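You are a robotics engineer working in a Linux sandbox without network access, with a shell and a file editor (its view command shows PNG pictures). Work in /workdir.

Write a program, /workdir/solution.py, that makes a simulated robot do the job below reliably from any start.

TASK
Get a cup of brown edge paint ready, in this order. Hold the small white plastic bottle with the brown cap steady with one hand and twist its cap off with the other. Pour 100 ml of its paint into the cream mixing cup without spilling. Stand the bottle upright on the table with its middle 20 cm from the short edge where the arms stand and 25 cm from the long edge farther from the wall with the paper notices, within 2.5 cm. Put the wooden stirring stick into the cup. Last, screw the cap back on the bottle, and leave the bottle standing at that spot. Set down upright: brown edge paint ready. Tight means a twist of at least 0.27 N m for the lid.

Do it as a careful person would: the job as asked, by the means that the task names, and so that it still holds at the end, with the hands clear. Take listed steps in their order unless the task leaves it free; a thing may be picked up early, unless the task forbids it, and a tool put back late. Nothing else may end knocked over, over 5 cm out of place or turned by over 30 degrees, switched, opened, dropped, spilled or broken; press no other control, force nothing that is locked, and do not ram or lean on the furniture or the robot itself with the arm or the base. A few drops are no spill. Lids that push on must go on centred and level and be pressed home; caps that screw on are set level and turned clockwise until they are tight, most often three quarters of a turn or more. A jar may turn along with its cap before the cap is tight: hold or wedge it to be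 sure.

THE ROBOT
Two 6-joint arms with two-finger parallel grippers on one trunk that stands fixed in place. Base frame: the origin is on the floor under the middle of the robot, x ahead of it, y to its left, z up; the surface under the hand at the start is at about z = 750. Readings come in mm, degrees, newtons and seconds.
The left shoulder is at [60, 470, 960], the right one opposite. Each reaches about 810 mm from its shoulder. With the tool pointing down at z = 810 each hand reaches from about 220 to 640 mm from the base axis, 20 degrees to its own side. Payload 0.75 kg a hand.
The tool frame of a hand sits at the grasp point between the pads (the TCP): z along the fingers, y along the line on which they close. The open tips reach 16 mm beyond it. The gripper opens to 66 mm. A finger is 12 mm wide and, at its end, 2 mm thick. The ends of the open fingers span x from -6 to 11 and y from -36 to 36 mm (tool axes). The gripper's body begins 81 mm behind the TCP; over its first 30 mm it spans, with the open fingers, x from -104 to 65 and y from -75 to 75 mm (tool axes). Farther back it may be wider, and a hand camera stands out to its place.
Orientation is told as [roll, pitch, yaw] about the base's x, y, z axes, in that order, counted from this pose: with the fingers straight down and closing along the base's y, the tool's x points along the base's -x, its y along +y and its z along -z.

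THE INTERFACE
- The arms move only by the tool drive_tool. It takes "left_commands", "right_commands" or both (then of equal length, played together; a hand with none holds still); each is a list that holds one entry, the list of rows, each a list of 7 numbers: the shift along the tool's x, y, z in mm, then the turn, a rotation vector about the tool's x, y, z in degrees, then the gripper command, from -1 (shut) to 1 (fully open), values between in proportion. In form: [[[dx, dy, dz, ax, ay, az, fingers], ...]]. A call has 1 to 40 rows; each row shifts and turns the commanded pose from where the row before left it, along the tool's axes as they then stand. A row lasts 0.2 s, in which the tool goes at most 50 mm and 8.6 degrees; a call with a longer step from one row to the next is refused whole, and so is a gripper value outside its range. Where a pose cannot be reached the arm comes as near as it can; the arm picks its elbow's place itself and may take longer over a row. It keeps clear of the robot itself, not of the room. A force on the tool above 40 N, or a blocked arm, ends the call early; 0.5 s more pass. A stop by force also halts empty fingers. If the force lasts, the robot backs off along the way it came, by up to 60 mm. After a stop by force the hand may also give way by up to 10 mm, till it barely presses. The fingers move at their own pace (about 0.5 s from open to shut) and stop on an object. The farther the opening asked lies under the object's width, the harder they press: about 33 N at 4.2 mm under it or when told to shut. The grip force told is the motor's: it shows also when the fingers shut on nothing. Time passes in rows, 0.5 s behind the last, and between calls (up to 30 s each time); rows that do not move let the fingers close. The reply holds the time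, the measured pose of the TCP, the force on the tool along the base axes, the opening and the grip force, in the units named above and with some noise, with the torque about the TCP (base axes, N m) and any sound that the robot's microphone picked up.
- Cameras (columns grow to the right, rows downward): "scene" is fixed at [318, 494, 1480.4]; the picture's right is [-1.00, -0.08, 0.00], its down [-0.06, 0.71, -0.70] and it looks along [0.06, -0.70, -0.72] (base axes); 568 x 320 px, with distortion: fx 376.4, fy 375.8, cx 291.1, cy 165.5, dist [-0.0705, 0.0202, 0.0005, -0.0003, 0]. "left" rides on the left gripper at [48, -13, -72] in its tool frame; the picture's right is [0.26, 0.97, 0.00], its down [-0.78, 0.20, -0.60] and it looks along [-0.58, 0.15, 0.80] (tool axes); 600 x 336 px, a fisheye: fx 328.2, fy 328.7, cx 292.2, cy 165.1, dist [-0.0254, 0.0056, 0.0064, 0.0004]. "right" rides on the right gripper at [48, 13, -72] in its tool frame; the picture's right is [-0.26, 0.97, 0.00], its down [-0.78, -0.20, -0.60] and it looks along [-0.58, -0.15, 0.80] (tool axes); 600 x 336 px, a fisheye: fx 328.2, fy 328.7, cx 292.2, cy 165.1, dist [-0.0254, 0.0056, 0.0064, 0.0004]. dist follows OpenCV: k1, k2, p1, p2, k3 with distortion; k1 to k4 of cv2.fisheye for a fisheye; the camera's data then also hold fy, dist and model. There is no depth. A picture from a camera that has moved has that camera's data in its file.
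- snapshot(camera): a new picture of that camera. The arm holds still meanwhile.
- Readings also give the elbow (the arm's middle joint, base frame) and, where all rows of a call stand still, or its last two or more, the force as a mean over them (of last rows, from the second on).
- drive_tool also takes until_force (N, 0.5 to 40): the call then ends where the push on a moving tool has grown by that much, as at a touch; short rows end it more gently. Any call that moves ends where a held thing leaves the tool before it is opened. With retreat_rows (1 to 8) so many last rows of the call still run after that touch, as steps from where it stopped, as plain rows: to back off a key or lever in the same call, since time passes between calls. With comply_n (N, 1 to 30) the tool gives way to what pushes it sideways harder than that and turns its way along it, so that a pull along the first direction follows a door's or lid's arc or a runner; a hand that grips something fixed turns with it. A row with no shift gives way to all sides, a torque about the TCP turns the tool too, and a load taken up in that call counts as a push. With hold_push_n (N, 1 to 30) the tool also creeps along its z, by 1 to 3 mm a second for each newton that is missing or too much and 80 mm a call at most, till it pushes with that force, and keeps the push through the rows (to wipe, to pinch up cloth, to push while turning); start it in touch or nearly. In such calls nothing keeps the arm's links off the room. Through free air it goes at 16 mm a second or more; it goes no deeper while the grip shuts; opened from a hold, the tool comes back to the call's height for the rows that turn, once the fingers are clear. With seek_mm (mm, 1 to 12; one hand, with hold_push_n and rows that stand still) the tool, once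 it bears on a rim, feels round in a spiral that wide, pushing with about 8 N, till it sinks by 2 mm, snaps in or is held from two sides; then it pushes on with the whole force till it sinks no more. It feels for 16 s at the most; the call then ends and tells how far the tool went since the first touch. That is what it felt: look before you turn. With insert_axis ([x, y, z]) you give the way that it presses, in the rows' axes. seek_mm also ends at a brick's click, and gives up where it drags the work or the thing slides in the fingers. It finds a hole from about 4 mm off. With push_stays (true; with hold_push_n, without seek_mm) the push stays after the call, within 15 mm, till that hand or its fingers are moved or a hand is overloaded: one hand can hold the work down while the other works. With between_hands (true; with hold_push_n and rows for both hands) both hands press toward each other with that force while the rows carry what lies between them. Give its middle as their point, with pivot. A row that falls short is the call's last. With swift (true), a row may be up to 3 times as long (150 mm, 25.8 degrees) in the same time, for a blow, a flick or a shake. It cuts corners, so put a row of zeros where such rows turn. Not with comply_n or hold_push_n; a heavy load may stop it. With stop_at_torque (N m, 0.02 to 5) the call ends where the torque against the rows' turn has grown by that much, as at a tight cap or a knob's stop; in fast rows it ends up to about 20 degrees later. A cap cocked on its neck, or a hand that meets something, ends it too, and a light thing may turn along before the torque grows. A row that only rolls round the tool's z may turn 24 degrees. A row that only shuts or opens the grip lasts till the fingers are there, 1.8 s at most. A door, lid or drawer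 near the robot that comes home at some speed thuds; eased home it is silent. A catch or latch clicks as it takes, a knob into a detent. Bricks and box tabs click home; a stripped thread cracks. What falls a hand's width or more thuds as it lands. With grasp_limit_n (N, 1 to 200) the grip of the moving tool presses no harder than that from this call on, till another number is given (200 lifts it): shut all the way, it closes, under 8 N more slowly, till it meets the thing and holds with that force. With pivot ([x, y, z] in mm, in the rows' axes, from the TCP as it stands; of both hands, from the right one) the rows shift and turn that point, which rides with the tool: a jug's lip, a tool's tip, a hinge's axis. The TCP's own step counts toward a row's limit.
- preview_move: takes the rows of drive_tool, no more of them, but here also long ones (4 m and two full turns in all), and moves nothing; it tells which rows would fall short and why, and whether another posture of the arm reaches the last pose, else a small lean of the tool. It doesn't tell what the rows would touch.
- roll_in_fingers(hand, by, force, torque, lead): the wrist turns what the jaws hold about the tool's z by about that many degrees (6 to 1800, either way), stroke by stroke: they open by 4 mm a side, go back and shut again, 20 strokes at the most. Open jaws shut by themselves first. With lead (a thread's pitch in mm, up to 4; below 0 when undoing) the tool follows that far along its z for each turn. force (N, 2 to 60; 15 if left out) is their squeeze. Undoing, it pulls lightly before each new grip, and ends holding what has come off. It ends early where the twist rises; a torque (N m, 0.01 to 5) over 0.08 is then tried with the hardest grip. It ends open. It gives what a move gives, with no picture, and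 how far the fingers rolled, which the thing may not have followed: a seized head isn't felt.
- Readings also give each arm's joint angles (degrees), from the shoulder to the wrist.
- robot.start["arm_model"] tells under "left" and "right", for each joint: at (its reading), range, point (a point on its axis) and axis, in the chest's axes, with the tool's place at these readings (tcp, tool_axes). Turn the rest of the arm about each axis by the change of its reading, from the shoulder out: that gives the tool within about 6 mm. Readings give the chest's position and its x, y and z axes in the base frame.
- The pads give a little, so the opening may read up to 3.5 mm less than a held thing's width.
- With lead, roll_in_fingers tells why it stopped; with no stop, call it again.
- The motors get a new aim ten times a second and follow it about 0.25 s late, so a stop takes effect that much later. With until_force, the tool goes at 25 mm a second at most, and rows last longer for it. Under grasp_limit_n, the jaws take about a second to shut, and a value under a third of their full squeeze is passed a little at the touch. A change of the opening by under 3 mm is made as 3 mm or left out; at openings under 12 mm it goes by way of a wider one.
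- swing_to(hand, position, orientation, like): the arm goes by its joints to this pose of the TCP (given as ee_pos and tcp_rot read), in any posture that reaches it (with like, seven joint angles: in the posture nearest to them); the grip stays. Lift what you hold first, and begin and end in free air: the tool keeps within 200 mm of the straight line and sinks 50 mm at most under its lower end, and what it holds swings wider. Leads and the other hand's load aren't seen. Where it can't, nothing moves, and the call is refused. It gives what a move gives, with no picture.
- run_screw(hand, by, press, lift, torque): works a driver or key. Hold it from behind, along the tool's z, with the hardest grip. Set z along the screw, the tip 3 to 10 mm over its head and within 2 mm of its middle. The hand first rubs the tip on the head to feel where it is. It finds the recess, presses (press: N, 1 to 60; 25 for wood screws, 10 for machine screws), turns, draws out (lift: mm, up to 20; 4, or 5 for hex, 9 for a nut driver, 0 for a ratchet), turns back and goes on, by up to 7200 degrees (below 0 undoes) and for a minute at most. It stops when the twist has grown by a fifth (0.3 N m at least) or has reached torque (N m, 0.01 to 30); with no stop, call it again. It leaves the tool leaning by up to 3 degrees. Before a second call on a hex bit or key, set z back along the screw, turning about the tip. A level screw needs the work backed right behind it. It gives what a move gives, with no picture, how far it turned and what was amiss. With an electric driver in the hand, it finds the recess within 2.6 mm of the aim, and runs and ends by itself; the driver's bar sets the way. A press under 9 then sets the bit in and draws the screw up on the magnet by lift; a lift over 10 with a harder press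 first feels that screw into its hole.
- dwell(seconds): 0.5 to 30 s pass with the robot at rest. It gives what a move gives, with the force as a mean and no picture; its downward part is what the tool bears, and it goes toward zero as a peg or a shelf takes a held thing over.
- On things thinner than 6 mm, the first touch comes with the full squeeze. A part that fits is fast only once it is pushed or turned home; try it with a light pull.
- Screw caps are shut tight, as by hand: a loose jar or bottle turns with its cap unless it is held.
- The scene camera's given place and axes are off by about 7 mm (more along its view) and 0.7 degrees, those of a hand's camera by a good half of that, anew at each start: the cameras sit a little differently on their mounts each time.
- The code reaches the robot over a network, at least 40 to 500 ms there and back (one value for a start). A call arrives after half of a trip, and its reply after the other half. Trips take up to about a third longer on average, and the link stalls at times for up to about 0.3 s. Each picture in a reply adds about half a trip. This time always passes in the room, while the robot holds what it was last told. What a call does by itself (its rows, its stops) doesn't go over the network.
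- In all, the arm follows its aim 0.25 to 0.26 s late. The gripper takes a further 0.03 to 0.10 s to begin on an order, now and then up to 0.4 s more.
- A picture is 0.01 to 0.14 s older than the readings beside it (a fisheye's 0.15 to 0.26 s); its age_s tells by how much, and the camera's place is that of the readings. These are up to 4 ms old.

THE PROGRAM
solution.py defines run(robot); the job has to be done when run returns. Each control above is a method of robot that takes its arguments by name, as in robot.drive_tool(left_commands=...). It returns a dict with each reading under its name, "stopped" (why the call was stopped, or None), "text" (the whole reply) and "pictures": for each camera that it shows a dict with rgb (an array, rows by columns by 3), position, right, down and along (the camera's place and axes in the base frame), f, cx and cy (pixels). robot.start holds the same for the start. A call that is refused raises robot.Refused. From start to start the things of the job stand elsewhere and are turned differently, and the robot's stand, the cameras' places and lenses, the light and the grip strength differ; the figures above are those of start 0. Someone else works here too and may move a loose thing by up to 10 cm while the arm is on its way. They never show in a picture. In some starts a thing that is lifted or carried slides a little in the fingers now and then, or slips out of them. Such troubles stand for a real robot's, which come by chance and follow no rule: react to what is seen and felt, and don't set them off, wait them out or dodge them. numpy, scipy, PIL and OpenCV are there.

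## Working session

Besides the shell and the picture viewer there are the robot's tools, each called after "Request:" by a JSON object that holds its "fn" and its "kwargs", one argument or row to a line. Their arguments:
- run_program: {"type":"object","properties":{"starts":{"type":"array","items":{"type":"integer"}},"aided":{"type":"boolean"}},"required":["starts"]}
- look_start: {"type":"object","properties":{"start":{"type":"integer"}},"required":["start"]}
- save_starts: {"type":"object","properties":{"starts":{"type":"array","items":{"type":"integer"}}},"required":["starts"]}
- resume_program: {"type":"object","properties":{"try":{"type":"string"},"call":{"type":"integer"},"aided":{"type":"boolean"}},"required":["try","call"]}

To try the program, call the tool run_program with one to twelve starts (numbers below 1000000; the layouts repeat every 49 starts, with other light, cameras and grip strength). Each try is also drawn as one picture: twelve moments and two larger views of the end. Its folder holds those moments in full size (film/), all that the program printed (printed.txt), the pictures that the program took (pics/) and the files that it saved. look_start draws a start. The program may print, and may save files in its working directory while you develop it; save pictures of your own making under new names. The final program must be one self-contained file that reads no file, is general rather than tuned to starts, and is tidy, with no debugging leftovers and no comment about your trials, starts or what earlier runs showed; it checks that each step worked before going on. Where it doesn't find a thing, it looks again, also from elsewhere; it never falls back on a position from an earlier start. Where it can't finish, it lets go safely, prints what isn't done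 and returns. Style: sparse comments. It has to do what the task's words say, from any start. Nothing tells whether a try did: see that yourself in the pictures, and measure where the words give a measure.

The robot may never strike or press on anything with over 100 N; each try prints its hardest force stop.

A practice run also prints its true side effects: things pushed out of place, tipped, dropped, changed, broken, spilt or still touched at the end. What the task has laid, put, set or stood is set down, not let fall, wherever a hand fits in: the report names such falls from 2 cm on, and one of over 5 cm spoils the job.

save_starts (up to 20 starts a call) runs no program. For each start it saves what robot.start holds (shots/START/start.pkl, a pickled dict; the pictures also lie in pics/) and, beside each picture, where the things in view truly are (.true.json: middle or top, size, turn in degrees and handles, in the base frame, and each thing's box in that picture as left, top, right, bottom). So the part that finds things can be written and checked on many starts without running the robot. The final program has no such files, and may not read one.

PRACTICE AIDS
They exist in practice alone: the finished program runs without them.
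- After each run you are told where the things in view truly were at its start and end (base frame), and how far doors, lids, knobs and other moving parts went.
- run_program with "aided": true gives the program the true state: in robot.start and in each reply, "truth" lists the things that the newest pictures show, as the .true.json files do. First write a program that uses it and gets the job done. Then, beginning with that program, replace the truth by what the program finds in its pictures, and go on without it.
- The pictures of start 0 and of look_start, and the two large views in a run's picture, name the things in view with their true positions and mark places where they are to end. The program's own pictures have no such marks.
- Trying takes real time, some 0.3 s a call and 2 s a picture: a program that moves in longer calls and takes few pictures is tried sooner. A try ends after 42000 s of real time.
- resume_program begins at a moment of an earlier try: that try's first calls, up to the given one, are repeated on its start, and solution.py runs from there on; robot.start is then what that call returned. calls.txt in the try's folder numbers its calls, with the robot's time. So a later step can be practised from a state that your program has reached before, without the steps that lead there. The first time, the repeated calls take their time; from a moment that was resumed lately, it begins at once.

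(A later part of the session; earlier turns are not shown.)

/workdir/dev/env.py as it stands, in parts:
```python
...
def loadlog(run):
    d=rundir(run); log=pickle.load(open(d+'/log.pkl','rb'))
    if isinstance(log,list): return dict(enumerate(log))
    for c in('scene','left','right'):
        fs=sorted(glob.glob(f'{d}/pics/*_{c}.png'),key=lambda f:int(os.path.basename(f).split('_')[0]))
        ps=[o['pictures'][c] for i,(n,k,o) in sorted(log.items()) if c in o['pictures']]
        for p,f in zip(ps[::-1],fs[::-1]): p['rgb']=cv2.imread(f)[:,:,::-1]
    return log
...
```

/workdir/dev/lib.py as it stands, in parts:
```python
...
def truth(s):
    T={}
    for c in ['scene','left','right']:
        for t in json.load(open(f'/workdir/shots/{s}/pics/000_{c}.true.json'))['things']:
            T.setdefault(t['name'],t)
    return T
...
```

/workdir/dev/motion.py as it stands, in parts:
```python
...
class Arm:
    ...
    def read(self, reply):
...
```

```bash
cd /workdir; cat dev/steps.py
```

```text
GRASP, CAP_DEPTH, STICK_GRIP, TWIST = 72.0, 7.0, 57.0, 0.42
TILTS = np.array([0, 15, 30, 45, 55, 62, 70, 78, 86, 94, 102, 114.0])
HELD_ML = np.array([[40, 52, 60, 68, 72, 76, 80, 84, 88, 92, 96, 100, 104, 114], [320, 285, 260, 238, 223, 200, 166, 127, 89, 55, 28, 14, 6, -14.0]])


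def withdrawn(R, length):
    """The way back from a grip on the bottle: straight up from the cap, level and then rising from its side."""
    if R[2, 2] < -0.5:
        return length * UP
    return max(0, 0.5 * length - 15) * UP - length * unit(R[:, 2] * [1, 1, 0])


class Job(Watch):
    def side_grasps(self, mouth):
        for off, pitch in itertools.product(range(-80, 81, 4), (9, 14)):
            R = aim(bearing(mouth - self.left.shoulder) + off, pitch)
            yield 0.1 * abs(off) + pitch, [(mouth - GRASP * UP + withdrawn(R, back), R) for back in (85, 48, 20, 0)], R

    def cap_grasps(self, leans, wrist=None):
        arm, cap = self.right, self.mouth + CAP_SEAT * UP
        for lean in leans:
            for heading in bearing(cap - arm.shoulder) + (np.arange(-30, 31, 15) if lean else np.arange(0, 360, 4)):
                R = aim(heading, 90 - lean)
                poses = [(cap - CAP_DEPTH * R[:, 2] + high * UP, R) for high in (70, 30, 0)]
                q = arm.ik(*poses[-1], np.array([0, 0, 0, 0, 90, 0]))
                if q is not None:
                    yield lean + (0 if wrist is None else 3 * abs(q[5] - wrist)), poses, R

    def under_right(self, mouth):
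        return norm((mouth - self.right.shoulder)[:2]) < 556

    def work_spot(self):
        """The nearest free place that suits both hands."""
        places = grid(self.mouth, [240, 240, 0], 12)
        away = lambda point: np.linalg.norm((places - point)[:, :2], axis=1)
        good = self.on_table(places, 60, 330) & (away(self.right.shoulder) < 540) & (away(self.left.shoulder) < 735)
        good &= (away(self.cup) > 105) & (away(self.spot()) > 40)
        if self.handle is None:
            self.stick = self.seek("stick", self.right)
            good &= np.all([away(point) > 45 for point in stick_outline(self.stick)[0]], 0)
        for i in np.argsort(away(self.mouth) + np.maximum(0, 160 - away(self.cup))):
            if good[i] and self.rank(self.left, self.side_grasps(places[i]), need=20, width=66, touching=("bottle", "arm")):
                return places[i]
        raise Stuck("there is no free place for the bottle")

    def close_on_bottle(self, arm, widths):
        arm.relax()
        arm.grip(0)
        note("closed", arm.name, arm.width)  #D
        if not widths[0] < arm.width < widths[1]:
            arm.grip(66)
            return False
        arm.mouth, arm.up = (self.mouth - arm.p) @ arm.R, UP @ arm.R
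        arm.holds, arm.load = "bottle", bottle_balls(arm.mouth, arm.up)
        self.look(arm.name)  #D
        return True

    def take_bottle(self):
        arm = self.left
        arm.grip(66)
        for _ in range(6):
            aimed = self.mouth.copy()
            path, R = self.plan(arm, self.side_grasps(aimed), "the bottle", touching=("bottle",))
            self.travel(arm, path[0])
            arm.skew = np.eye(3)
            if not self.sight_bottle(arm, 130):
                self.park(arm)
                self.mouth = self.seek("bottle", arm)
                continue
            if self.cup_moved() or norm((self.mouth - aimed)[:2]) > 25:
                continue
            for back, reach in ((80, 10), (48, 10), (24, 10), (-2, 0)):
                self.check(arm, arm.go(self.mouth - GRASP * UP + withdrawn(R, back), arm.skew.T @ R, speed=10, settle=1.0))
                if reach and not self.sight_bottle(arm, reach):
                    break
                if back == 80 and self.capped:
                    self.align_scene()
            else:
                if self.close_on_bottle(arm, (46, 58)):
                    self.cup[2] = self.mouth[2] - BOTTLE + CUP
                    return
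            self.back_off(arm)
        raise Stuck("the bottle could not be gripped")

    def back_off(self, arm, length=85):
        p, R = arm.fk(arm.goal)
        path = next(arm.traces([(p + withdrawn(R, back), R) for back in np.linspace(0, length, 7)], arm.goal), None)
        self.check(arm, arm.follow(path, speed=12) if path else "out of reach")

    def reach_cap(self, leans, wrist=None, close=True):
        """Bring the open right hand over the cap and, if close, round it."""
        arm = self.right
        for _ in range(6):
            aimed = self.mouth.copy()
            path, R = self.plan(arm, self.cap_grasps(leans, wrist), "the cap", touching=("bottle", "arm"))
            self.travel(arm, path[0])
            arm.skew = np.eye(3)
            if not self.sight_bottle(arm, 130):
                self.park(arm)
                self.mouth = self.seek("bottle", arm)
                continue
            if not close:
                return
            if norm((self.mouth - aimed)[:2]) > 35:
                continue
            for high, tolerance in ((35, 1.0), (0, 0.7), (0, 0.5), (0, 0.5)):
                target = self.mouth + CAP_SEAT * UP - CAP_DEPTH * R[:, 2] + high * UP
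                if norm((target - arm.p) * [1, 1, 0.5]) < 0.7:
                    break
                self.check(arm, arm.go(target, arm.skew.T @ R, speed=8, settle=tolerance))
                arm.relax()
                if not self.sight_bottle(arm, 10):
                    break
            if norm(self.mouth + CAP_SEAT * UP - CAP_DEPTH * R[:, 2] - arm.p) < 2.5:
                return
            self.back_off(arm, 50)
        raise Stuck("the cap could not be reached")

    def upright(self, arm):
        R = arm.fk(arm.goal)[1]
        return between(R @ arm.up, UP) @ R

    def carries(self, arm, end, turn):
        """Poses that take the bottle upright to end, past the cup or over it."""
        p, R = arm.fk(arm.goal)
        start, R = p + R @ arm.mouth, self.upright(arm)
        for lift in (28, 120):
            z = max(TABLE + BOTTLE + lift, min(start[2], end[2]))
            n = int(max(norm(end - start) / 25, abs(turn) / 8)) + 2
            places = [(*start[:2], z)], np.linspace((*start[:2], z), (*end[:2], z), n)[1:], np.linspace((*end[:2], z), end, 4)[1:]
            turns = [0, *np.linspace(0, turn, n)[1:], turn, turn, turn]
            yield lift / 5, [(place - rz(a) @ R @ arm.mouth, rz(a) @ R) for place, a in zip(np.vstack(places), turns)]

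    def carry(self, arm, place):
        """Stand the held bottle with its mouth at place, and keep hold of it."""
        def choices():
            for turn in range(-100, 101, 10):
                for cost, poses in self.carries(arm, place + 15 * UP, turn):
                    p, R = poses[-1]
                    yield cost + 0.05 * abs(turn), poses + [(p - 15 * UP + withdrawn(R, back), R) for back in (0, 45, 85)], None

        path, _ = self.plan(arm, choices(), "carry the bottle", start=arm.goal, width=66, touching=("table",))
        self.check(arm, arm.follow(path[:-3], speed=18, turn=4))
        arm.settle(1.5)
        self.look(arm.name)  #D
        p, R = arm.fk(arm.goal)
        for depth in range(21, 42, 4):
            self.check(arm, arm.go(p - depth * UP, speed=4, free=False))
            note("down", depth, (arm.p - p).round(1))  #D
            if arm.p[2] > p[2] - depth + 3:
                arm.relax()
                self.mouth = arm.p + arm.R @ arm.mouth
                return
        raise Stuck("the bottle does not come to rest on the table")

    def let_go(self, arm):
        arm.relax()
        arm.grip(66, rows=2)
        arm.holds, arm.load = None, np.zeros((0, 4))
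        self.back_off(arm, 85 if arm is self.left else 50)

    def hold_bottle(self):
        """End with the left hand holding the bottle on the table, where the right hand can stand over it."""
        if self.capped:
            if self.rank(self.right, self.cap_grasps((0, 15, 30, 45)), touching=("bottle", "arm")):
                self.reach_cap((0, 15, 30, 45), close=False)
                self.align_scene()
            best = self.rank(self.left, self.side_grasps(self.mouth), touching=("bottle", "arm"))
            if best is None or best[0] > 52:
                place = self.work_spot()
                self.reach_cap((0, 15, 30, 45))
                if not self.close_on_bottle(self.right, (28, 36)):
                    raise Stuck("the bottle could not be taken by its cap")
                self.carry(self.right, place)
                self.let_go(self.right)
            self.park(self.right)
        place = None if self.under_right(self.mouth) else self.work_spot()
        self.take_bottle()
        if not self.under_right(self.mouth):
            self.carry(self.left, self.work_spot() if place is None else place)

    def uncap(self):
        arm, kept = self.right, self.mouth.copy()
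        for _ in range(3):
            self.reach_cap((0,), 160)
            arm.grip(0)
            note("cap width", arm.width)  #D
            if 28 < arm.width < 36:
                cap = (self.mouth + CAP_SEAT * UP - arm.p) @ arm.skew @ arm.R
                p, high = arm.p.copy(), self.left.p[2]
                self.check(arm, arm.follow([arm.goal - [0, 0, 0, 0, 0, arm.goal[5] + 166]], turn=8, free=False))
                note("turned", arm.p - p, self.left.p[2] - high)  #D
                stopped = arm.go(arm.fk(arm.goal)[0] + 14 * UP, speed=4, free=False)
                note("pulled", arm.p - p, self.left.p[2] - high)  #D
                if not stopped and arm.p[2] > p[2] + 10 and self.left.p[2] < high + 2.5:
                    arm.holds, arm.load = "cap", np.array([[*cap, 19]])
                    self.back_off(arm, 40)
                    self.capped = False
                    if self.sight_bottle(arm, 10) and arm.width > 28:
                        self.mouth = kept
                        return
                    raise Stuck("the bottle does not look open")
                arm.go(p + 3 * UP, speed=4, free=False)
            self.let_go(arm)
        raise Stuck("the cap does not come off")

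    def pour_pose(self, R, tilt, high):
        """The left hand's pose with the bottle, upright at R, tilted to the hand's left and its lip so high over the cup."""
        ahead = unit(R[:, 2] * [1, 1, 0])
        out, turn = np.cross(UP, ahead), rot(-tilt * ahead)
        lip = self.cup + np.interp(tilt, [0, 30, 45, 55, 70], [-85, -55, -32, -12, 2]) * out - 6 * ahead + high * UP
        return lip - 13 * turn @ out - turn @ R @ self.left.mouth, turn @ R

    def pour_heights(self, R):
        """For each tilt, the lowest height of the lip at which bottle and hand stay clear of the cup."""
        balls, heights = np.vstack([hand_balls(self.left.width, 1), self.left.load]), []
        for tilt in TILTS:
            high, margin = np.interp(tilt, [0, 60, 90], [90, 40, 16]), np.interp(tilt, [45, 62], [15, 9])
            while post_gap(placed(balls, *self.pour_pose(R, tilt, high)), self.cup, 35) < margin:
                high += 2
            heights.append(high)
        return np.maximum.accumulate(heights[::-1])[::-1]

    def plan_pour(self):
        """The way to the cup, the pose and heights for pouring, and a posture from which the right hand sees the paint rise."""
        left, right = self.left, self.right
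        level, ways, mask = self.upright(left), [], self.field(right)
        heights = self.pour_heights(level)
        for turn in range(-100, 101, 5):
            R = rz(turn) @ level
            poses = [self.pour_pose(R, *at) for at in zip(TILTS, heights)]
            carries = [(*carry, None) for carry in self.carries(left, poses[0][0] + R @ left.mouth, turn)]
            carry = self.rank(left, carries, start=left.goal, touching=("arm", "table"))
            pour = carry and self.rank(left, [(0.05 * abs(turn), poses, None)], start=carry[1][-1], touching=("arm", "table", "cup"))
            if pour:
                ways.append((carry[0] + pour[0], carry[1], pour[1], R))
        for cost, carry, pour, R in sorted(ways, key=lambda way: way[0])[::3]:
            sweep = np.vstack([left.balls(q) for q in carry[::3] + pour[::2]])
            watch = self.rank(right, self.pour_views(mask, pour[-4]), need=18, other=sweep)
            if watch:
                note("pour way", heights.round(), round(cost), round(watch[0]), round(self.last_gap), watch[2], pour[-4].round(), watch[1][0].round())  #D
                return carry, R, heights, watch[1][0]
        raise Stuck("there is no way to pour and watch")

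    def pour_views(self, mask, q):
        left, right = self.left, self.right
        (p, R), balls = left.fk(q), left.balls(q)
        for azimuth, (distance, rise) in itertools.product(range(165, 360, 15), ((210, 59), (250, 59), (300, 58), (340, 52), (400, 50))):
            eye = self.cup + distance * rz(azimuth) @ ry(-rise)[:, 0]
            cup = Lathe(self.cup, UP, eye)
            line, rim = cup.arc(30, -47, 1.9, 4.4, 15)[0], cup_outline(cup)[0][::3]
            neck = bottle_outline(Lathe(p + R @ left.mouth, R @ left.up, eye), False)[0][:50:3]
            P = np.vstack([line, rim, neck])
            clear = np.r_[in_sight(eye, P[:-len(neck)], balls), in_sight(eye, neck, balls[:-len(left.load)])]
            weight = np.r_[np.full(len(line), 5), np.full(len(rim) + len(neck), 2)]
            if clear[:len(line)].sum() < 11:
                continue
            for at, turned in self.viewpoints(right, self.cup, [distance], [rise], [azimuth], ((-0.33, -0.3), (-0.6, -0.3))):
                seen = clear & mask.sees((P - at) @ turned)
                yield weight @ ~seen + 0.15 * (distance - 210), [(at, turned)], (azimuth, distance, int(weight @ ~seen))

    def watch(self, rim):
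        """From the right hand: the cup, the bottle's mouth if it shows, and the millilitres in the cup if they do."""
        left, view = self.left, self.look("right")
        mouth, axis = rim[0] + left.p + left.R @ left.mouth - self.cup, between(UP, rim[1]) @ left.R @ left.up
        found = find_bottle(view, grid(mouth, [18, 18, 9], 3), 3, False, axis)
        if found and found.share > 0.6:
            # The height is better known from the arm than from the apparent size.
            ray = found[0] - view.eye
            mouth, axis = found[0] + 0.6 * ray * (mouth[2] - found[0][2]) / ray[2], found[1]
        else:
            found = None
        view.hide_balls(bottle_balls(mouth, axis) + [0, 0, 0, 1])
        x, met, seen = fit(view, lambda x: cup_outline(Lathe(x[:3], lean(rim[1], x[3:]), view.eye)), [*rim[0], 0, 0], [3, 3, 1, 0.3, 0.3], (4, 2, 2))
        level = paint_level(view, x[:3], lean(rim[1], x[3:])) if met.sum() > 0.4 * seen.sum() else None
        note("watch", view.rgb.shape[0] * 0, (x[:3] - rim[0]).round(1), round(met.sum() / seen.sum(), 2), found and found.share, np.array(paint_level.last))  #D
        return found and between(rim[1], UP) @ (mouth - x[:3]), level and millilitres(level)

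    def sight_cup(self):
        view = self.look("right")
        view.hide_balls(self.left.balls())
        return view, find_cup(view, grid(self.cup, [40, 40, 8], 4), 4)

    def bring_to_cup(self):
        """Place the right hand to watch the cup, and carry the bottle next to it."""
        self.cup_moved()
        for _ in range(4):
            carry, R, heights, q = self.plan_pour()
            self.travel(self.right, q)
            self.right.relax()
            view, rim = self.sight_cup()
            note("rim", rim and (rim[0], np.degrees(rim[1][:2]), self.levelled(view, rim, TABLE + CUP), self.cup, rim.share))  #D
            if rim is None:
                self.cup[:2], self.cup_offsets = self.seek("cup", self.right)[:2], {}
            elif norm((self.levelled(view, rim, TABLE + CUP) - self.cup)[:2]) > 28:
                self.cup[:2], self.cup_offsets = self.levelled(view, rim, TABLE + CUP)[:2], {}
            else:
                self.check(self.left, self.left.follow(carry, speed=16, turn=4))
                self.look("left")  #D
                return R, heights, rim
        raise Stuck("the cup does not stay in sight")

    def tilt_to(self, R, heights, tilt, **how):
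        arm = self.left
        now = math.degrees(math.acos(min(1, (arm.fk(arm.goal)[1] @ arm.up)[2])))
        poses = [self.pour_pose(R, t, np.interp(t, TILTS, heights)) for t in np.linspace(now, tilt, int(abs(tilt - now) / 5) + 2)[1:]]
        path = next(arm.traces(poses, arm.goal), None)
        self.check(arm, arm.follow(path, **how) if path else "out of reach")

    def pour(self, wanted=100.0):
        arm = self.left
        R, heights, rim = self.bring_to_cup()
        for tilt in (30, 45, 52):
            self.tilt_to(R, heights, tilt, speed=12, turn=4)
            arm.settle(2.0)
            offset, poured = self.watch(rim)
            if offset is not None:
                note("cup from lip", arm.p + arm.R @ arm.mouth - offset - self.cup)  #D
                self.cup = arm.p + arm.R @ arm.mouth - offset
        if poured is None:
            raise Stuck("the inside of the cup is not in sight")
        for _ in range(4):
            history, blind = [(arm.reply["clock"], poured)], 0
            while True:
                earlier = history[max(0, len(history) - 3)]
                flow = (poured - earlier[1]) / max(history[-1][0] - earlier[0], 1)
                note("pour", arm.reply["clock"], round(tilt, 1), round(poured, 1), round(flow, 1))  #D
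                if poured + 0.7 * flow + 1.5 >= wanted or blind > 1 or (tilt >= TILTS[-1] and flow < 0.2):
                    break
                # The paint is thick: what it has yet to give at this tilt is some seconds' flow.
                more = np.clip(0.45 * (wanted - poured - 2.5 * flow), 2, 11)
                tilt = min(tilt + 3, np.interp(more - np.interp(tilt, *HELD_ML), -HELD_ML[1], HELD_ML[0]))
                self.tilt_to(R, heights, tilt, speed=12, turn=4)
                offset, seen = self.watch(rim)
                if offset is not None:
                    self.cup[:2] += 0.4 * np.clip(arm.p + arm.R @ arm.mouth - offset - self.cup, -6, 6)[:2]
                blind = blind + 1 if seen is None else 0
                poured = max(poured - 2, seen or 0)
                history.append((arm.reply["clock"], poured))
            self.tilt_to(R, heights, max(tilt - 22, 50), speed=25, turn=8)
            arm.call("dwell", seconds=3)
            seen = [ml for ml in (self.watch(rim)[1] for _ in range(3)) if ml is not None]
            poured = np.median(seen) if seen else poured
            note("poured", seen)  #D
            if poured > wanted - 4 or tilt >= TILTS[-1]:
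                break
            tilt -= 3
            self.tilt_to(R, heights, tilt, speed=12, turn=4)
        self.cup_offsets = {True: self.cup - self.levelled(self.look("right"), rim, TABLE + CUP)}
        self.tilt_to(R, heights, 0, speed=14, turn=4)
        if abs(poured - wanted) > 10:
            self.faults.append(f"the cup holds about {poured:.0f} ml")

    def stand_bottle(self):
        self.park(self.right)
        self.cup_moved()
        self.carry(self.left, self.spot() + (self.cup[2] - TABLE - CUP) * UP)
        self.let_go(self.left)
        if not self.sight_bottle(self.left, 30):
            raise Stuck("the bottle does not stand at its spot")
        note("spot", self.spot(), self.mouth)  #D
```

```bash
cd /workdir; cat dev/finish.py dev/wrap.py; cat dev/cal1.py dev/cal2.py dev/env.py dev/notes.py dev/mock.py dev/ed.py; ls runs
```

```text
    def stick_grasps(self):
        middle = np.array([*self.stick[:2], TABLE])
        for end, roll, slant in itertools.product((0, 180), (0, 180), (0, 15, 30, 45)):
            R = aim(self.stick[2] + end, 90 - slant, roll)
            tip = middle - STICK_GRIP * rz(self.stick[2] + end)[:, 0] - R @ [-2 if roll else 8, 0, 16.5]
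            yield 0.3 * abs(slant - 25) + 0.15 * roll, [(tip + high * UP, R) for high in (90, 60, 30, 0)], (end, roll, slant)

    def sight_stick(self, arm, reach):
        found = self.spot_stick(self.look(arm.name), self.stick, reach + 100)
        if found:
            x = found[0]
            self.stick = np.array([*x[:2], self.stick[2] + wrap(2 * (x[2] - self.stick[2])) / 2])
        note("stick", bool(found), self.stick, np.array(find_stick.share))  #D
        return bool(found)

    def take_stick(self):
        arm = self.left
        self.stick = self.seek("stick", arm)
        for _ in range(6):
            arm.grip(34)
            path, way = self.plan(arm, self.stick_grasps(), "the stick", need=4, touching=("table",))
            self.travel(arm, path[0])
            aimed = self.stick.copy()
            if not self.sight_stick(arm, 110):
                self.park(arm)
                self.stick = self.seek("stick", arm)
                continue
            if norm(self.stick - aimed) > 25:
                continue
            for stage in (2, 3):
                p, R = next(poses for _, poses, tag in self.stick_grasps() if tag == way)[stage]
                self.check(arm, arm.go(p + 15 * UP * (stage == 3), R, speed=10, settle=1.0))
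                if stage == 2:
                    self.sight_stick(arm, 20)
            if self.press_down(arm, 36):
                arm.relax()
                arm.grip(0)
                note("stick width", arm.width)  #D
                along = rz(self.stick[2] + way[0])[:, 0]
                arm.tip, arm.along = (np.array([*self.stick[:2], arm.p[2] - p[2] + TABLE + 2]) + 75 * along - arm.p) @ arm.R, along @ arm.R
                stopped = arm.go(arm.fk(arm.goal)[0] + 70 * UP, speed=8, free=False)
                if not stopped and 9 < arm.width < 17:
                    arm.holds, arm.load = "stick", chain(arm.tip - 7 * arm.along, arm.tip - 143 * arm.along, [8] * 10)
                    return
            arm.grip(34)
            self.check(arm, arm.go(p + 90 * UP, speed=12, free=False))
        raise Stuck("the stick could not be picked up")

    def press_down(self, arm, most, first=12):
        """Lower the hand till it falls short of its command, and tell whether it did."""
        p = arm.fk(arm.goal)[0]
        for depth in range(first, most + 1, 4):
            self.check(arm, arm.go(p - depth * UP, speed=4, free=False))
            note("down", depth, (arm.p - p).round(1), arm.force.round())  #D
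            if arm.p[2] > p[2] - depth + 3:
                return True
        return False

    def insertions(self):
        arm = self.left
        for azimuth, slope, spin in itertools.product(range(0, 360, 30), (8, 16), range(0, 360, 15)):
            out = rz(azimuth)[:, 0]
            down = rz(azimuth) @ ry(slope) @ -UP
            R = rot(spin * down) @ between(arm.along, down)
            tip = self.cup - slope / 2 * out - (CUP - CUP_FLOOR - 5) * UP
            nearness = out @ unit((self.mouth - self.cup) * [1, 1, 0]) + out @ unit((self.left.shoulder - self.mouth) * [1, 1, 0]) / 2
            poses = [(tip - R @ arm.tip + high * UP, R) for high in (125, 80, 40, 0)]
            yield 8 * nearness - 0.3 * slope + 12, poses, (R, tip - self.cup, out)

    def over_cup(self):
        """Hold the stick over the cup, once that is seen to stand where it was aimed at."""
        arm, load = self.left, self.left.load
        self.cup_moved()
        for _ in range(4):
            arm.load = load[-3:]
            try:
                path, way = self.plan(arm, self.insertions(), "the cup", need=5)
            finally:
                arm.load = load
            self.travel(arm, path[0])
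            moved = self.cup_moved()
            if moved is None:
                poses = self.viewpoints(self.right, self.cup, (260, 330), (35, 50), range(180, 360, 20), ((-0.33, -0.3),))
                moved = self.cup_moved(self.peer(self.right, poses, cup_outline(Lathe(self.cup, UP, self.right.shoulder))[0][::3]))
                self.park(self.right)
            if not moved:
                return way
        raise Stuck("the cup does not stay in its place")

    def dip_stick(self):
        arm = self.left
        R, tip, out = self.over_cup()
        self.look("left")  #D
        self.check(arm, arm.go(self.cup + tip - R @ arm.tip + 105 * UP, R, speed=8, settle=2.0))
        self.check(arm, arm.go(self.cup + tip - R @ arm.tip, speed=8))
        self.look("left")  #D
        arm.relax()
        arm.grip(24, rows=3)
        arm.grip(50, rows=3)
        arm.holds, arm.load = None, np.zeros((0, 4))
        p = arm.fk(arm.goal)[0]
        self.check(arm, arm.go(p - 35 * R[:, 2], speed=6))
        self.check(arm, arm.go(p - 50 * R[:, 2] + 50 * UP, speed=12))
        arm.grip(66)
        self.handle = self.cup + 40 * out + 36 * UP
        return self.sight_handle(self.look("left")) or self.sight_handle(self.look("scene"))

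    def sight_handle(self, view):
        cup = find_cup(view, grid(self.cup, [32, 32, 8 * view.fisheye], 4), 4)
        top = cup and find_handle(view, cup.place)
        note("handle", cup, top, cup and find_handle.score)  #D
        if top is not None:
            self.handle = self.cup + top - cup.place
        return top is not None

    def cap_in_hand(self):
        """The held cap's middle and its upward axis, in the tool frame."""
        arm, view = self.right, self.look("right", cap=True)

        def outline(x):
            lathe = Lathe(arm.p + arm.R @ x[:3], arm.R @ lean(-UP, x[3:]), view.eye)
            return join(cap_outline(lathe), lathe.near_arc(16.4, -8, 26, DARK_IN, 0.8))

        x, met, seen = fit(view, outline, [*arm.load[0, :3], 0, 0], [3, 1, 3, 1.5, 1.5], (10, 5, 3, 2))
        note("cap in hand", x, met.sum(), seen.sum())  #D
        if met.sum() > 0.5 * seen.sum():
            arm.load[0, :3] = x[:3]

    def regrip(self):
        self.hold_bottle()

    def align_cap(self):
        arm = self.right
        path, R = self.plan(arm, self.cap_grasps((0,), -160), "the bottle's mouth", touching=("bottle", "arm"))
        self.travel(arm, path[0])
        arm.skew = np.eye(3)
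        self.cap_in_hand()
        if not self.sight_bottle(arm, 36):
            raise Stuck("the bottle's mouth is not in sight")
        for high, tolerance in ((35, 1.5), (13, 1.0), (13, 0.7), (13, 0.7)):
            target = self.mouth + high * UP - R @ arm.load[0, :3]
            note("off", target - arm.p)  #D
            if norm((target - arm.p) * [1, 1, 0.4]) < 1.4:
                break
            self.check(arm, arm.go(target, arm.skew.T @ R, speed=8, settle=tolerance))
            arm.relax()
            if not self.sight_bottle(arm, 10):
                raise Stuck("the bottle's mouth is not in sight")

    def cap_height(self):
        arm = self.right
        return (arm.p + arm.R @ arm.load[0, :3] - self.mouth)[2]

    def seat_cap(self):
        arm = self.right
        self.check(arm, arm.go(arm.p - (self.cap_height() + 7) * UP, speed=3, free=False))
        note("pressed", self.cap_height(), arm.force)  #D
        if self.cap_height() > 3.5:
            arm.relax()
            arm.call("drive_tool", right_commands=[[[0, 0, 0, 0, 0, 0, -1]] * 5], hold_push_n=10, seek_mm=4)
            arm.resync()
            note("sought", self.cap_height(), arm.reply.get("the right tool went since the first touch"), arm.reply["stopped"])  #D
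        self.look("right")  #D
        return self.cap_height() < 3.5

    def roll(self, angle, step, **options):
        """Turn the right hand about its own axis, clockwise from above; gives the angle that it went."""
        arm, before = self.right, self.right.q[5]
        rows = max(1, round(abs(angle) / step))
        turned = arm.cmd + np.outer(np.arange(1, rows + 1) / rows, [0, 0, 0, 0, 0, angle])
        arm.goal = arm.goal + [0, 0, 0, 0, 0, angle]
        arm.play(turned, **options)
        return arm.q[5] - before

    def tighten(self):
        """Turn the cap till it resists firmly; gives how far it went and the greatest twist."""
        arm, turned, twists = self.right, 0, [0]
        while turned < 900 and max(twists) < TWIST and sum(twist > 0.2 for twist in twists) < 10:
            room = 165 - arm.q[5]
            if room < 8:
                arm.relax()
                arm.grip(46, rows=2)
                self.roll(-150, 8)
                arm.grip(0)
                turned += 1
            elif twists[-1] > 0.13:
                turned += max(1, self.roll(3, 3))
            else:
                turned += max(1, self.roll(min(room, 150), 5 if turned < 200 else 3, stop_at_torque=0.08))
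            twists.append(arm.twist)
            note("twist", turned, arm.twist, self.cap_height(), arm.reply.get("sound"))  #D
        self.look("right")  #D
        return turned, max(twists)

    def leave(self):
        self.capped = True
        self.let_go(self.right)
        self.park(self.right)
        if norm((self.mouth - self.spot())[:2]) > 12:
            self.carry(self.left, self.spot())
        self.let_go(self.left)
        self.sight_bottle(self.left, 30)
        self.park(self.left)


import pickle,glob,traceback,time
np.set_printoptions(precision=2,suppress=True,linewidth=200)
RESUME=None
STEPS='survey hold_bottle uncap pour stand_bottle take_stick dip_stick regrip align_cap seat_cap tighten leave'.split()
class Log:
    def __init__(s,robot,n=0):
        s.r=robot; s.Refused=robot.Refused; s.start=robot.start; s.n=n; s.log={}; s.clock=0; s.truth={}; s.keep('start',{},robot.start)
    def keep(s,name,k,o):
        s.log[s.n]=(name,k,{**o,'pictures':{c:{a:b for a,b in p.items() if a!='rgb'} for c,p in o.get('pictures',{}).items()}})
        s.clock=o.get('clock',s.clock)
        for t in o.get('truth',[]): s.truth[t['name']]=t
    def __getattr__(s,name):
        def g(**k):
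            s.n+=1; o=getattr(s.r,name)(**k); s.keep(name,k,o)
            if o.get('stopped'): note('STOPPED',name,o['stopped'])
            if name=='snapshot' and o.get('truth'):
                NOTES.append('      '+k['camera']+' truth '+' '.join(f"{t['name'].split()[-1]}{[round(v) for v in t['centre']]}/{round(t.get('tilt',0))}" for t in o['truth'] if t['name'] in('brown paint bottle','lid','mixing cup','stirring stick')))
            return o
        return g
NOTES=[]; LOG=None
def note(*a): NOTES.append(f'#{LOG.n} {LOG.clock:.0f}s '+' '.join(str(round(float(x),2)) if isinstance(x,(float,np.floating)) else str(x) for x in a).replace('array',''))
def state(j): return pickle.dumps(({k:v for k,v in j.__dict__.items() if k not in('robot','left','right')},[{k:v for k,v in a.__dict__.items() if k not in('robot','other','reply')} for a in(j.left,j.right)],LOG.n))
def run(robot):
    global LOG
    LOG=Log(robot); marks={}; steps=STEPS; t0=time.process_time()
    try:
        if RESUME:
            d,arms,LOG.n=pickle.loads(pickle.load(open(glob.glob(f'/workdir/runs/{RESUME[0]}*/marks.pkl')[0],'rb'))[RESUME[1]])
            job=Job.__new__(Job); job.__dict__.update(d); job.robot=LOG; job.left,job.right=Arm.__new__(Arm),Arm.__new__(Arm)
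            for a,o,s in zip((job.left,job.right),(job.right,job.left),arms): a.__dict__.update(s); a.robot=LOG; a.other=o; a.reply={'clock':0,'stopped':None}
            steps=STEPS[STEPS.index(RESUME[-1]):]
        else: job=Job(LOG)
        for step in steps:
            marks[step]=state(job); note('=====',step); print(step,LOG.n,end='; ')
            r=getattr(job,step)()
            if r is not None: note('->',r); print('->',r,end='; ')
        print('done',LOG.n,LOG.clock,job.faults)
    except Exception as e:
        note(traceback.format_exc()); print('FAILED',repr(e))
    finally:
        note('cpu',time.process_time()-t0)
        pickle.dump(LOG.log,open('log.pkl','wb')); pickle.dump(marks,open('marks.pkl','wb')); open('notes.txt','w').write('\n'.join(NOTES)+'\n')
PARTS=['motion','body','vision','shapes']; exec(open('/workdir/dev/env.py').read())
def collect(run):
    V=views(run); log=loadlog(run); st=log[0][2]
    class F: start=st
    A={n:Arm(F,n) for n in('left','right')}; obs=[]; grasp={'left':0,'right':0}; was={}
    for i,v in V.items():
        T=v.truth
        for n,a in A.items(): a.read(v.last)
        for n,name,w in(('left','brown paint bottle',(48,53)),('right','lid',(30,33)),('left','stirring stick',(11,15))):
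            held=w[0]<A[n].width<w[1] and v.last[n+'_gripper_force']>10
            if held and not was.get(name): grasp[n]+=1
            was[name]=held
            if held and name in T: obs.append((n,'held',i,A[n].q.copy(),(name,grasp[n]),np.array(T[name]['centre'],float)))
        if v.cam=='scene': continue
        a=A[v.cam]
        if v.cam=='right' and 30<a.width<33:
            L=Lathe(a.p+5.5*a.R[:,2],a.R[:,2],v.eye); v.hide_hull(np.vstack([L.arc(17.5,h,0,6.28,20)[0] for h in(-8.5,8.5)]))
        v.hide_balls(a.other.balls() if a.other else A['left' if v.cam=='right' else 'right'].balls())
        b=T.get('brown paint bottle')
        if b and b['centre'][2]<825.5 and b['tilt']<1.5:
            m=np.r_[b['centre'][:2],898.]; capped='lid' in T and abs(T['lid']['centre'][2]-893)<2
            f=find_bottle(v,grid(m,[36,36,16],4),4,capped)
            if f and f.share>0.6: obs.append((v.cam,'bottle',i,a.q.copy(),((f.place-a.p)@a.R,f.axis@a.R,(v.eye-a.p)@a.R),m))
        c=T.get('mixing cup')
        if c and (not obs or not any(o[1]=='cup' and o[0]==v.cam and np.abs(o[3]-a.q).max()<3 for o in obs)):
            m=np.r_[c['centre'][:2],840.]; f=find_cup(v,grid(m,[40,40,16],4),4)
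            if f and f.share>0.75: obs.append((v.cam,'cup',i,a.q.copy(),((f.place-a.p)@a.R,f.axis@a.R,(v.eye-a.p)@a.R),m))
    return obs
pickle.dump({r:collect(r) for r in sys.argv[2:]},open(sys.argv[1],'wb'))
PARTS=['motion','body','vision','shapes']; exec(open('/workdir/dev/env.py').read())
from scipy.optimize import least_squares
D={}
for f in glob.glob('/tmp/o?.pkl'): D.update(pickle.load(open(f,'rb')))
class F: start=start(0)
A={n:Arm(F,n) for n in('left','right')}
def grav(a,q):
    def E(q):
        p,R=a.fk(q); el=a.shoulder+a.UPPER*(rz(q[0])@ry(q[1]+a.CRANK-90))[:,0]; w=p-200*R[:,2]
        return 9.81e-3*(1.5*el[2]+0.8*w[2]+1.0*(p+R@[-12,0,-105])[2])
    return np.array([(E(q+d)-E(q-d))/np.radians(2) for d in np.eye(6)])
mode=sys.argv[1]
for run,obs in sorted(D.items()):
  for n in('left','right'):
    O=[o for o in obs if o[0]==n]; K=[]
    for o in O:
        if not K or o[1]!=K[-1][1] or np.abs(o[3]-K[-1][3]).max()>4: K.append(o)
    O=K; keys=sorted({o[4] for o in O if o[1]=='held'}); G=[grav(A[n],o[3]) for o in O]
    def res(x,show=False):
        r=[x[:6]/3,x[6:12]/(1e-4 if mode=='c' else np.array([1e-4,.3,.3,1.5,1.5,3]) if mode=='g' else np.array([1e-4,1e-4,1e-4,2,2,2])),x[12:]/[[5,2,5] if k[0]!='stirring stick' else [99]*3 for k in keys][0][0]*0.01]
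        for o,g in zip(O,G):
            p,R=A[n].fk(o[3]+x[:6]-x[6:12]*(np.tanh(g/0.03) if mode=='b' else g))
            if o[1]=='held': e=p+R@x[12+3*keys.index(o[4]):][:3]-o[5]; r.append(e/1.5); t=''
            else:
                e=p+R@o[4][0]-o[5]; t=np.degrees((R@o[4][1])[:2]); d=norm(o[4][0]-o[4][2]); r+=[e/(1+d/120),t/1.5]
            if show: print('    ',o[1],o[2],o[3].round(),e.round(1),t)
        return np.concatenate(r)
    s=least_squares(res,np.zeros(12+3*len(keys)),loss='soft_l1')
    print(run,n,len(O),'cost',round(s.cost,1),'dq',s.x[:6],'sag',s.x[7:12]*(mode!='c'))
    if len(sys.argv)>2 and sys.argv[2] in run and sys.argv[3]==n: res(s.x,True); print(s.x[12:])
import sys; sys.path.insert(0,'/workdir/dev')
exec(''.join(open(f'/workdir/dev/{n}.py').read() for n in PARTS))
import pickle,glob,os
from lib import start,draw,truth
from mos import mos
np.set_printoptions(precision=2,suppress=True,linewidth=200)
def note(*a): pass
def pose(o,n):
    r=o[n+'_tcp_rot']; return np.array(o[n+'_ee_pos']),rz(r[2])@ry(r[1])@rx(r[0])@DOWN
def rundir(run): return glob.glob(f'/workdir/runs/{run}*')[0]
def loadlog(run):
    d=rundir(run); log=pickle.load(open(d+'/log.pkl','rb'))
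    if isinstance(log,list): return dict(enumerate(log))
    for c in('scene','left','right'):
        fs=sorted(glob.glob(f'{d}/pics/*_{c}.png'),key=lambda f:int(os.path.basename(f).split('_')[0]))
        ps=[o['pictures'][c] for i,(n,k,o) in sorted(log.items()) if c in o['pictures']]
        for p,f in zip(ps[::-1],fs[::-1]): p['rgb']=cv2.imread(f)[:,:,::-1]
    return log
def views(run,first=None):
    log=loadlog(run); st=(loadlog(first) if first else log)[0][2]
    cal={n:calibrate_mount(st['pictures'][n],*pose(st,n),st[n+'_grip_width'])[:2] for n in('left','right')}; cal['scene']=((0,0,0),(0,0,0))
    out={}; last=st
    for i,(n,k,o) in sorted(log.items()):
        if 'left_ee_pos' in o: last=o
        for c in o['pictures'] if n=='snapshot' else ['scene'] if i==0 and not first else []:
            v=View(o['pictures'][c],*cal[c]); v.i=i; v.cam=c; v.last=last; v.truth={t['name']:t for t in o.get('truth',[])}; out[i]=v
            if c!='scene':
                v.p,v.H=pose(last,c); v.w=last[c+'_grip_width']
                for sg in(1,-1): v.hide_hull(((FINGER+[0,v.w/2,0])*[1,sg,1])@v.H.T+v.p)
    return out
def zoom(v,pts,c=None,half=75,k=4,extra=None,txt=''):
    c=np.nanmean(pts,0) if c is None else c; x0=np.round(c-half).astype(int)
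    im=cv2.warpAffine(v.rgb.astype(np.uint8)[:,:,::-1].copy(),np.array([[k,0,-(x0[0]-.5)*k-.5],[0,k,-(x0[1]-.5)*k-.5]],float),(int(2*half*k),)*2,flags=cv2.INTER_CUBIC)
    draw(im,pts-x0,k)
    if extra is not None: draw(im,extra-x0,k,(0,255,0))
    cv2.putText(im,txt,(4,16),0,.5,(255,0,0),2)
    return im
def full(v,red=None,green=None,k=1,txt=''):
    im=cv2.resize(v.rgb.astype(np.uint8)[:,:,::-1].copy(),None,fx=k,fy=k,interpolation=cv2.INTER_CUBIC)
    if red is not None and len(red): draw(im,v.project(red),k)
    if green is not None and len(green): draw(im,v.project(green),k,(0,255,0))
    cv2.putText(im,f'{v.i} {txt}',(4,16),0,.5,(255,0,0),2)
    return im
import sys,glob,re
run=sys.argv[1]; a=sys.argv[2] if len(sys.argv)>2 else ''; b=sys.argv[3] if len(sys.argv)>3 else None
for d in sorted(glob.glob(f'/workdir/runs/{run}*')):
    on=not a; last={}; k=0; print('>>',d)
    for l in open(d+'/notes.txt'):
        l=l.rstrip()
        if '=====' in l:
            if a and l.endswith(a): on=True
            if b and l.endswith(b): on=False
        if not on or not l: continue
        if ' truth ' in l:
            out=[]
            for n,c,t in re.findall(r'(\w+)(\[.*?\])/(\d+)',l):
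                v=eval(c)+[int(t)]
                if (n not in last or max(abs(x-y) for x,y in zip(v,last[n]))>1) and not(n=='bottle' and v[3]>25 and n in last and last[n][3]>25): out.append(f'{n}{c}/{t}'); last[n]=v
            if out: print('   T',' '.join(out))
            continue
        if re.search(r's (watch|pour) [0-9]',l):
            if ' pour ' in l: print('('+' '.join(l.split()[4:6])+')',end='')
            continue
        print(re.sub(r'\s+',' ',l).replace('np.float64','')[:230])
PARTS=['motion','body','vision','shapes','plan','job','steps']; exec(open('/workdir/dev/env.py').read())
import time
NOTES=[]
def note(*a): NOTES.append(a)
class Fake:
    def __init__(s,n): s.start=start(n); s.T=truth(n)
def fplay(self,path,**o):
    self.rows(path); self.cmd=np.array(path[-1]); self.q=self.goal.copy(); self.p,self.R=self.fk(self.q); return None
Arm.play=fplay
def ffollow(self,points,**o):
    self.goal=np.array(points[-1],float); self.cmd=self.goal.copy(); self.q=self.goal.copy(); self.p,self.R=self.fk(self.q)
    if self.holds=='bottle':
        low=898-(self.p+self.R@self.mouth)[2]
        if low>0 and (self.R@self.up)[2]>.99: self.p=self.p+low*UP; self.q=self.ik(self.p,self.R,self.q)
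Arm.follow=ffollow; Arm.settle=lambda *a,**k:None
def frelax(s): s.goal=s.q.copy()
Arm.relax=frelax
def fgrip(s,o,**k):
    s.width=o if o else (31.9 if s.name=='right' else 51 if s.p[2]>800 else 13)
Arm.grip=fgrip
class M(Job):
    def look(s,camera,picture=None,alone=False):
        pic=dict(s.robot.start['pictures'][camera])
        if camera!='scene' and picture is None:
            a=getattr(s,camera); pic['position']=a.p+a.R@a.camera[0]; pic['right'],pic['down'],pic['along']=a.camera[1]@a.R.T
            keep=s.mounts[camera]; s.mounts[camera]=(); v=Job.look(s,camera,pic,alone); s.mounts[camera]=keep; return v
        return Job.look(s,camera,pic)
    def sight_bottle(s,arm,reach): return True
    def align_scene(s): pass
    def cup_moved(s): return False
    def bottle_in_hand(s): return None
    def seek(s,name,arm): t=s.robot.T['stirring stick']; return np.r_[t['centre'][:2],t['yaw']]
def setup(n):
    r=Fake(n); j=M(r); T=r.T
    j.mouth=np.r_[T['brown paint bottle']['centre'][:2],898.]; j.cup=np.r_[T['mixing cup']['centre'][:2],840.]
    t=T.get('steel table',dict(top=[880,-170,750],yaw=-90)); h=t['yaw']+90; c=np.array(t['top'])+rz(h)@[-630,380,0]
    j.corners=(h,c),(h,c,np.zeros(2))
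    for d in(330,210): j.peer(j.left,c+rz(h)@[40,-40,0],[d],[62],h+np.array([95,110]))
    return j
if __name__=='__main__':
  for n in eval(sys.argv[1]):
    NOTES.clear(); t0=time.time(); err=''
    try:
        j=setup(n); j.hold_bottle(); j.uncap(); carry,R,H,q=j.plan_pour(); j.travel(j.right,q); j.left.follow(carry); [j.tilt_to(R,H,t) for t in(50,100,0)]; j.stand_bottle()
    except Stuck as e: err=str(e)
    print(n,err,round(time.time()-t0),'|',' '.join(f'{a[1].split()[-1] if a[1][0]!="c" else "CARRY"}:{a[2]}/{a[4]}' if a[0]=='plan' else f'P{a[1] if n==0 else ""}:{a[2]},{a[3]}/{a[4]}{a[5]}' for a in NOTES if a[0]=='pour way' or (a[0]=='plan' and a[1]!='look')),flush=True)
def sub(f,a,b,n=1):
    f=f if '/' in f else f'/workdir/dev/{f}.py'
    s=open(f).read(); assert a in s,(f,a); open(f,'w').write(s.replace(a,b) if n==0 else s.replace(a,b,n))
def cut(f,a,b,new=''):
    f=f'/workdir/dev/{f}.py'; s=open(f).read(); i=s.index(a); j=s.index(b,i) if b else len(s); open(f,'w').write(s[:i]+new+s[j:])
002_start1
005_start0
006_start7
007_start0
008_start0
008_start1
009_start0
010_start0
011_start0
012_start0
013_start0
016_start0
017_start0
018_start0
019_start0
020_start13
020_start17
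020_start3
020_start7
```

```bash
cd /workdir/dev; cat > /tmp/a.py <<'E'
PARTS=['motion','body','vision','shapes']; exec(open('/workdir/dev/env.py').read())
log=loadlog('020_start13')
for i,(n,k,o) in sorted(log.items()):
    if n=='snapshot': print(i,list(o.keys()),o['text'][:300]); print({a:b for a,b in list(o['pictures'].values())[0].items() if a!='rgb'}); break
st=log[0][2]
print([j['range'] for j in st['arm_model']['right']['joints']] if 'joints' in st['arm_model']['right'] else st['arm_model']['right'])
print(truth(13)['stirring stick'], truth(13)['lid'])
E
python /tmp/a.py; python notes.py 020_start17 align_cap | head -40; mkdir -p old/v1; cp motion.py body.py vision.py shapes.py plan.py job.py steps.py finish.py wrap.py env.py mock.py old/v1/; cat lib.py
```

```text
1 ['stopped', 'text', 'taken', 'truth', 'pictures'] taken
{'position': array([ 807.5,  177.8, 1487.4]), 'right': array([-0.47,  0.88,  0.  ]), 'down': array([ 0.66,  0.35, -0.66]), 'along': array([-0.58, -0.31, -0.75]), 'f': 413.4, 'cx': 291.1, 'cy': 165.5, 'fy': 412.7, 'dist': array([-0.07,  0.02,  0.  , -0.  ,  0.  ]), 'model': 'radial', 'age_s': 0.028}
{'at': [33.57, 3.05, 0.0, 88.87, 0.18, 88.76, 33.38], 'range': [[-175.0, 175.0], [-104.0, 70.0], [0.0, 0.0], [2.0, 178.0], [-175.0, 175.0], [-105.0, 126.0], [-175.0, 175.0]], 'point': [[60.0, -470.0, -48.1], [60.0, -470.0, 0.0], [60.0, -470.0, 0.0], [122.9, -428.3, 296.4], [289.4, -317.7, 289.7], [372.7, -262.5, 286.3], [371.4, -262.9, 181.6]], 'axis': [[0.0, 0.0, 1.0], [-0.553, 0.8332, 0.0], [0.0, 0.0, 0.0], [-0.553, 0.8332, 0.0], [0.8327, 0.5527, -0.0336], [-0.5529, 0.8332, 0.0031], [-0.0117, -0.0041, -0.9999]], 'slides': [False, False, False, False, False, False, False], 'tcp': [370.4, -263.3, 86.6], 'tool_axes': [[-0.9999, -0.0024, 0.011], [-0.0024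, 1.0, -0.0041], [-0.0109, -0.0041, -0.9999]]}
{'name': 'stirring stick', 'centre': [250.0, -113.0, 752.0], 'size': [150.0, 14.0, 4.0], 'yaw': -88.0, 'tilt': 0, 'foot_top_z': [750.0, 754.0], 'box': [263, 155, 322, 180]} {'name': 'lid', 'centre': [368.0, -91.0, 893.0], 'size': [34.0, 34.0, 16.0], 'yaw': -3.0, 'tilt': 0, 'foot_top_z': [885.0, 901.0], 'box': [264, 157, 282, 175]}
>> /workdir/runs/020_start17
#228 268s ===== align_cap
#228 268s plan the bottle's mouth 9 gap 40 [ 48. 33. 74. 0. 73. -160.]
   T bottle[379, -98, 824]/0 cup[493, -109, 795]/0 stick[509, -112, 819]/59 lid[390, -93, 955]/4
#231 280s cap in hand [-0.41 -0.52 5.42 -1.29 0.37] 32 46
#232 280s sight right [ 384.17 -111.38 899. ] [-0.66 -1.93] 0.69 tool [-15. 4.01 60.86]
#232 280s off [-11.02 -13.45 -19.88]
   T lid[379, -106, 937]/6
#238 285s sight right [ 381.47 -104.77 896.02] [-1.08 4.06] 0.84 tool [-1.48 -4.35 45.05]
#238 285s off [ -2.82 6.27 -26.25]
   T lid[377, -99, 909]/2
#245 291s sight right [ 384.48 -101.64 897.88] [-0.35 4.35] 0.78 tool [ 2.66 -1.4 16.22]
#245 291s off [2.49 2.7 2.3 ]
   T lid[379, -96, 912]/1
#249 294s sight right [ 384.99 -100.99 898.54] [-0.25 4.25] 0.78 tool [-1.06 0.03 18.45]
#249 294s off [-0.2 -0.66 -0.04]
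#249 294s ===== seat_cap
#250 297s pressed 7.12 [ 8.4 8.8 21.8]
#252 315s sought 6.11 [2.2, 4.2, -0.9] None
   T lid[387, -88, 906]/1
#253 315s -> False
#253 315s ===== tighten
#254 320s STOPPED drive_tool stopped in row 11 (right hand): the torque grew by the amount asked; the commanded pose is now the measured one
#254 320s twist 43.2 -0.06 7.13 None
#255 324s STOPPED drive_tool stopped in row 9 (right hand): the torque grew by the amount asked; the commanded pose is now the measured one
#255 324s twist 82.75 -0.04 7.88 None
#256 336s twist 232.17 0.06 7.81 None
#257 343s twist 321.24 0.1 7.91 None
#261 351s twist 322.24 0.01 10.05 None
#263 369s twist 471.53 0.07 11.41 None
#267 377s twist 472.53 0.02 13.26 None
#269 393s twist 622.03 0.06 15.1 None
#273 401s twist 623.03 -0.02 16.96 None
#275 421s twist 772.5 0.02 19.1 None
#279 429s twist 773.5 -0.05 20.77 None
#281 446s twist 922.91 0.05 23.0 None
   T bottle[377, -97, 825]/2 lid[477, -66, 758]/180
#282 446s -> ((922.9053160853628), (0.09510072497384223))
#282 446s ===== leave
#286 456s plan carry the bottle 6 gap 40 [-60. 37. 113. -1. -46. 3.]
import json,pickle,numpy as np,cv2
from scipy.spatial.transform import Rotation as Rot
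def truth(s):
    T={}
    for c in ['scene','left','right']:
        for t in json.load(open(f'/workdir/shots/{s}/pics/000_{c}.true.json'))['things']:
            T.setdefault(t['name'],t)
    return T
def start(s): return pickle.load(open(f'/workdir/shots/{s}/start.pkl','rb'))
def proj(p,P):
    R=np.array([p['right'],p['down'],p['along']])
    q=(np.atleast_2d(P)-p['position'])@R.T
    d=p['dist']
    if p['model']=='fisheye':
        r=np.hypot(q[:,0],q[:,1]); th=np.arctan2(r,q[:,2]); t2=th*th
        k=th*(1+t2*(d[0]+t2*(d[1]+t2*(d[2]+t2*d[3]))))/np.maximum(r,1e-9)
        x,y=q[:,0]*k,q[:,1]*k
    else:
        a,b=q[:,0]/q[:,2],q[:,1]/q[:,2]; r2=a*a+b*b
        k=1+r2*(d[0]+r2*(d[1]+r2*d[4]))
        x=a*k+2*d[2]*a*b+d[3]*(r2+2*a*a); y=b*k+d[2]*(r2+2*b*b)+2*d[3]*a*b
    return np.c_[p['f']*x+p['cx'],p['fy']*y+p['cy']]
def circ(c,r,z,n=60):
    a=np.linspace(0,2*np.pi,n); return np.c_[c[0]+r*np.cos(a),c[1]+r*np.sin(a),np.full(n,z)]
def draw(im,uv,k,col=(0,0,255)):
    for u in uv:
        if np.all(np.isfinite(u)) and np.abs(u).max()<5000: cv2.circle(im,(int((u[0]+.5)*k),int((u[1]+.5)*k)),1,col,-1)
```

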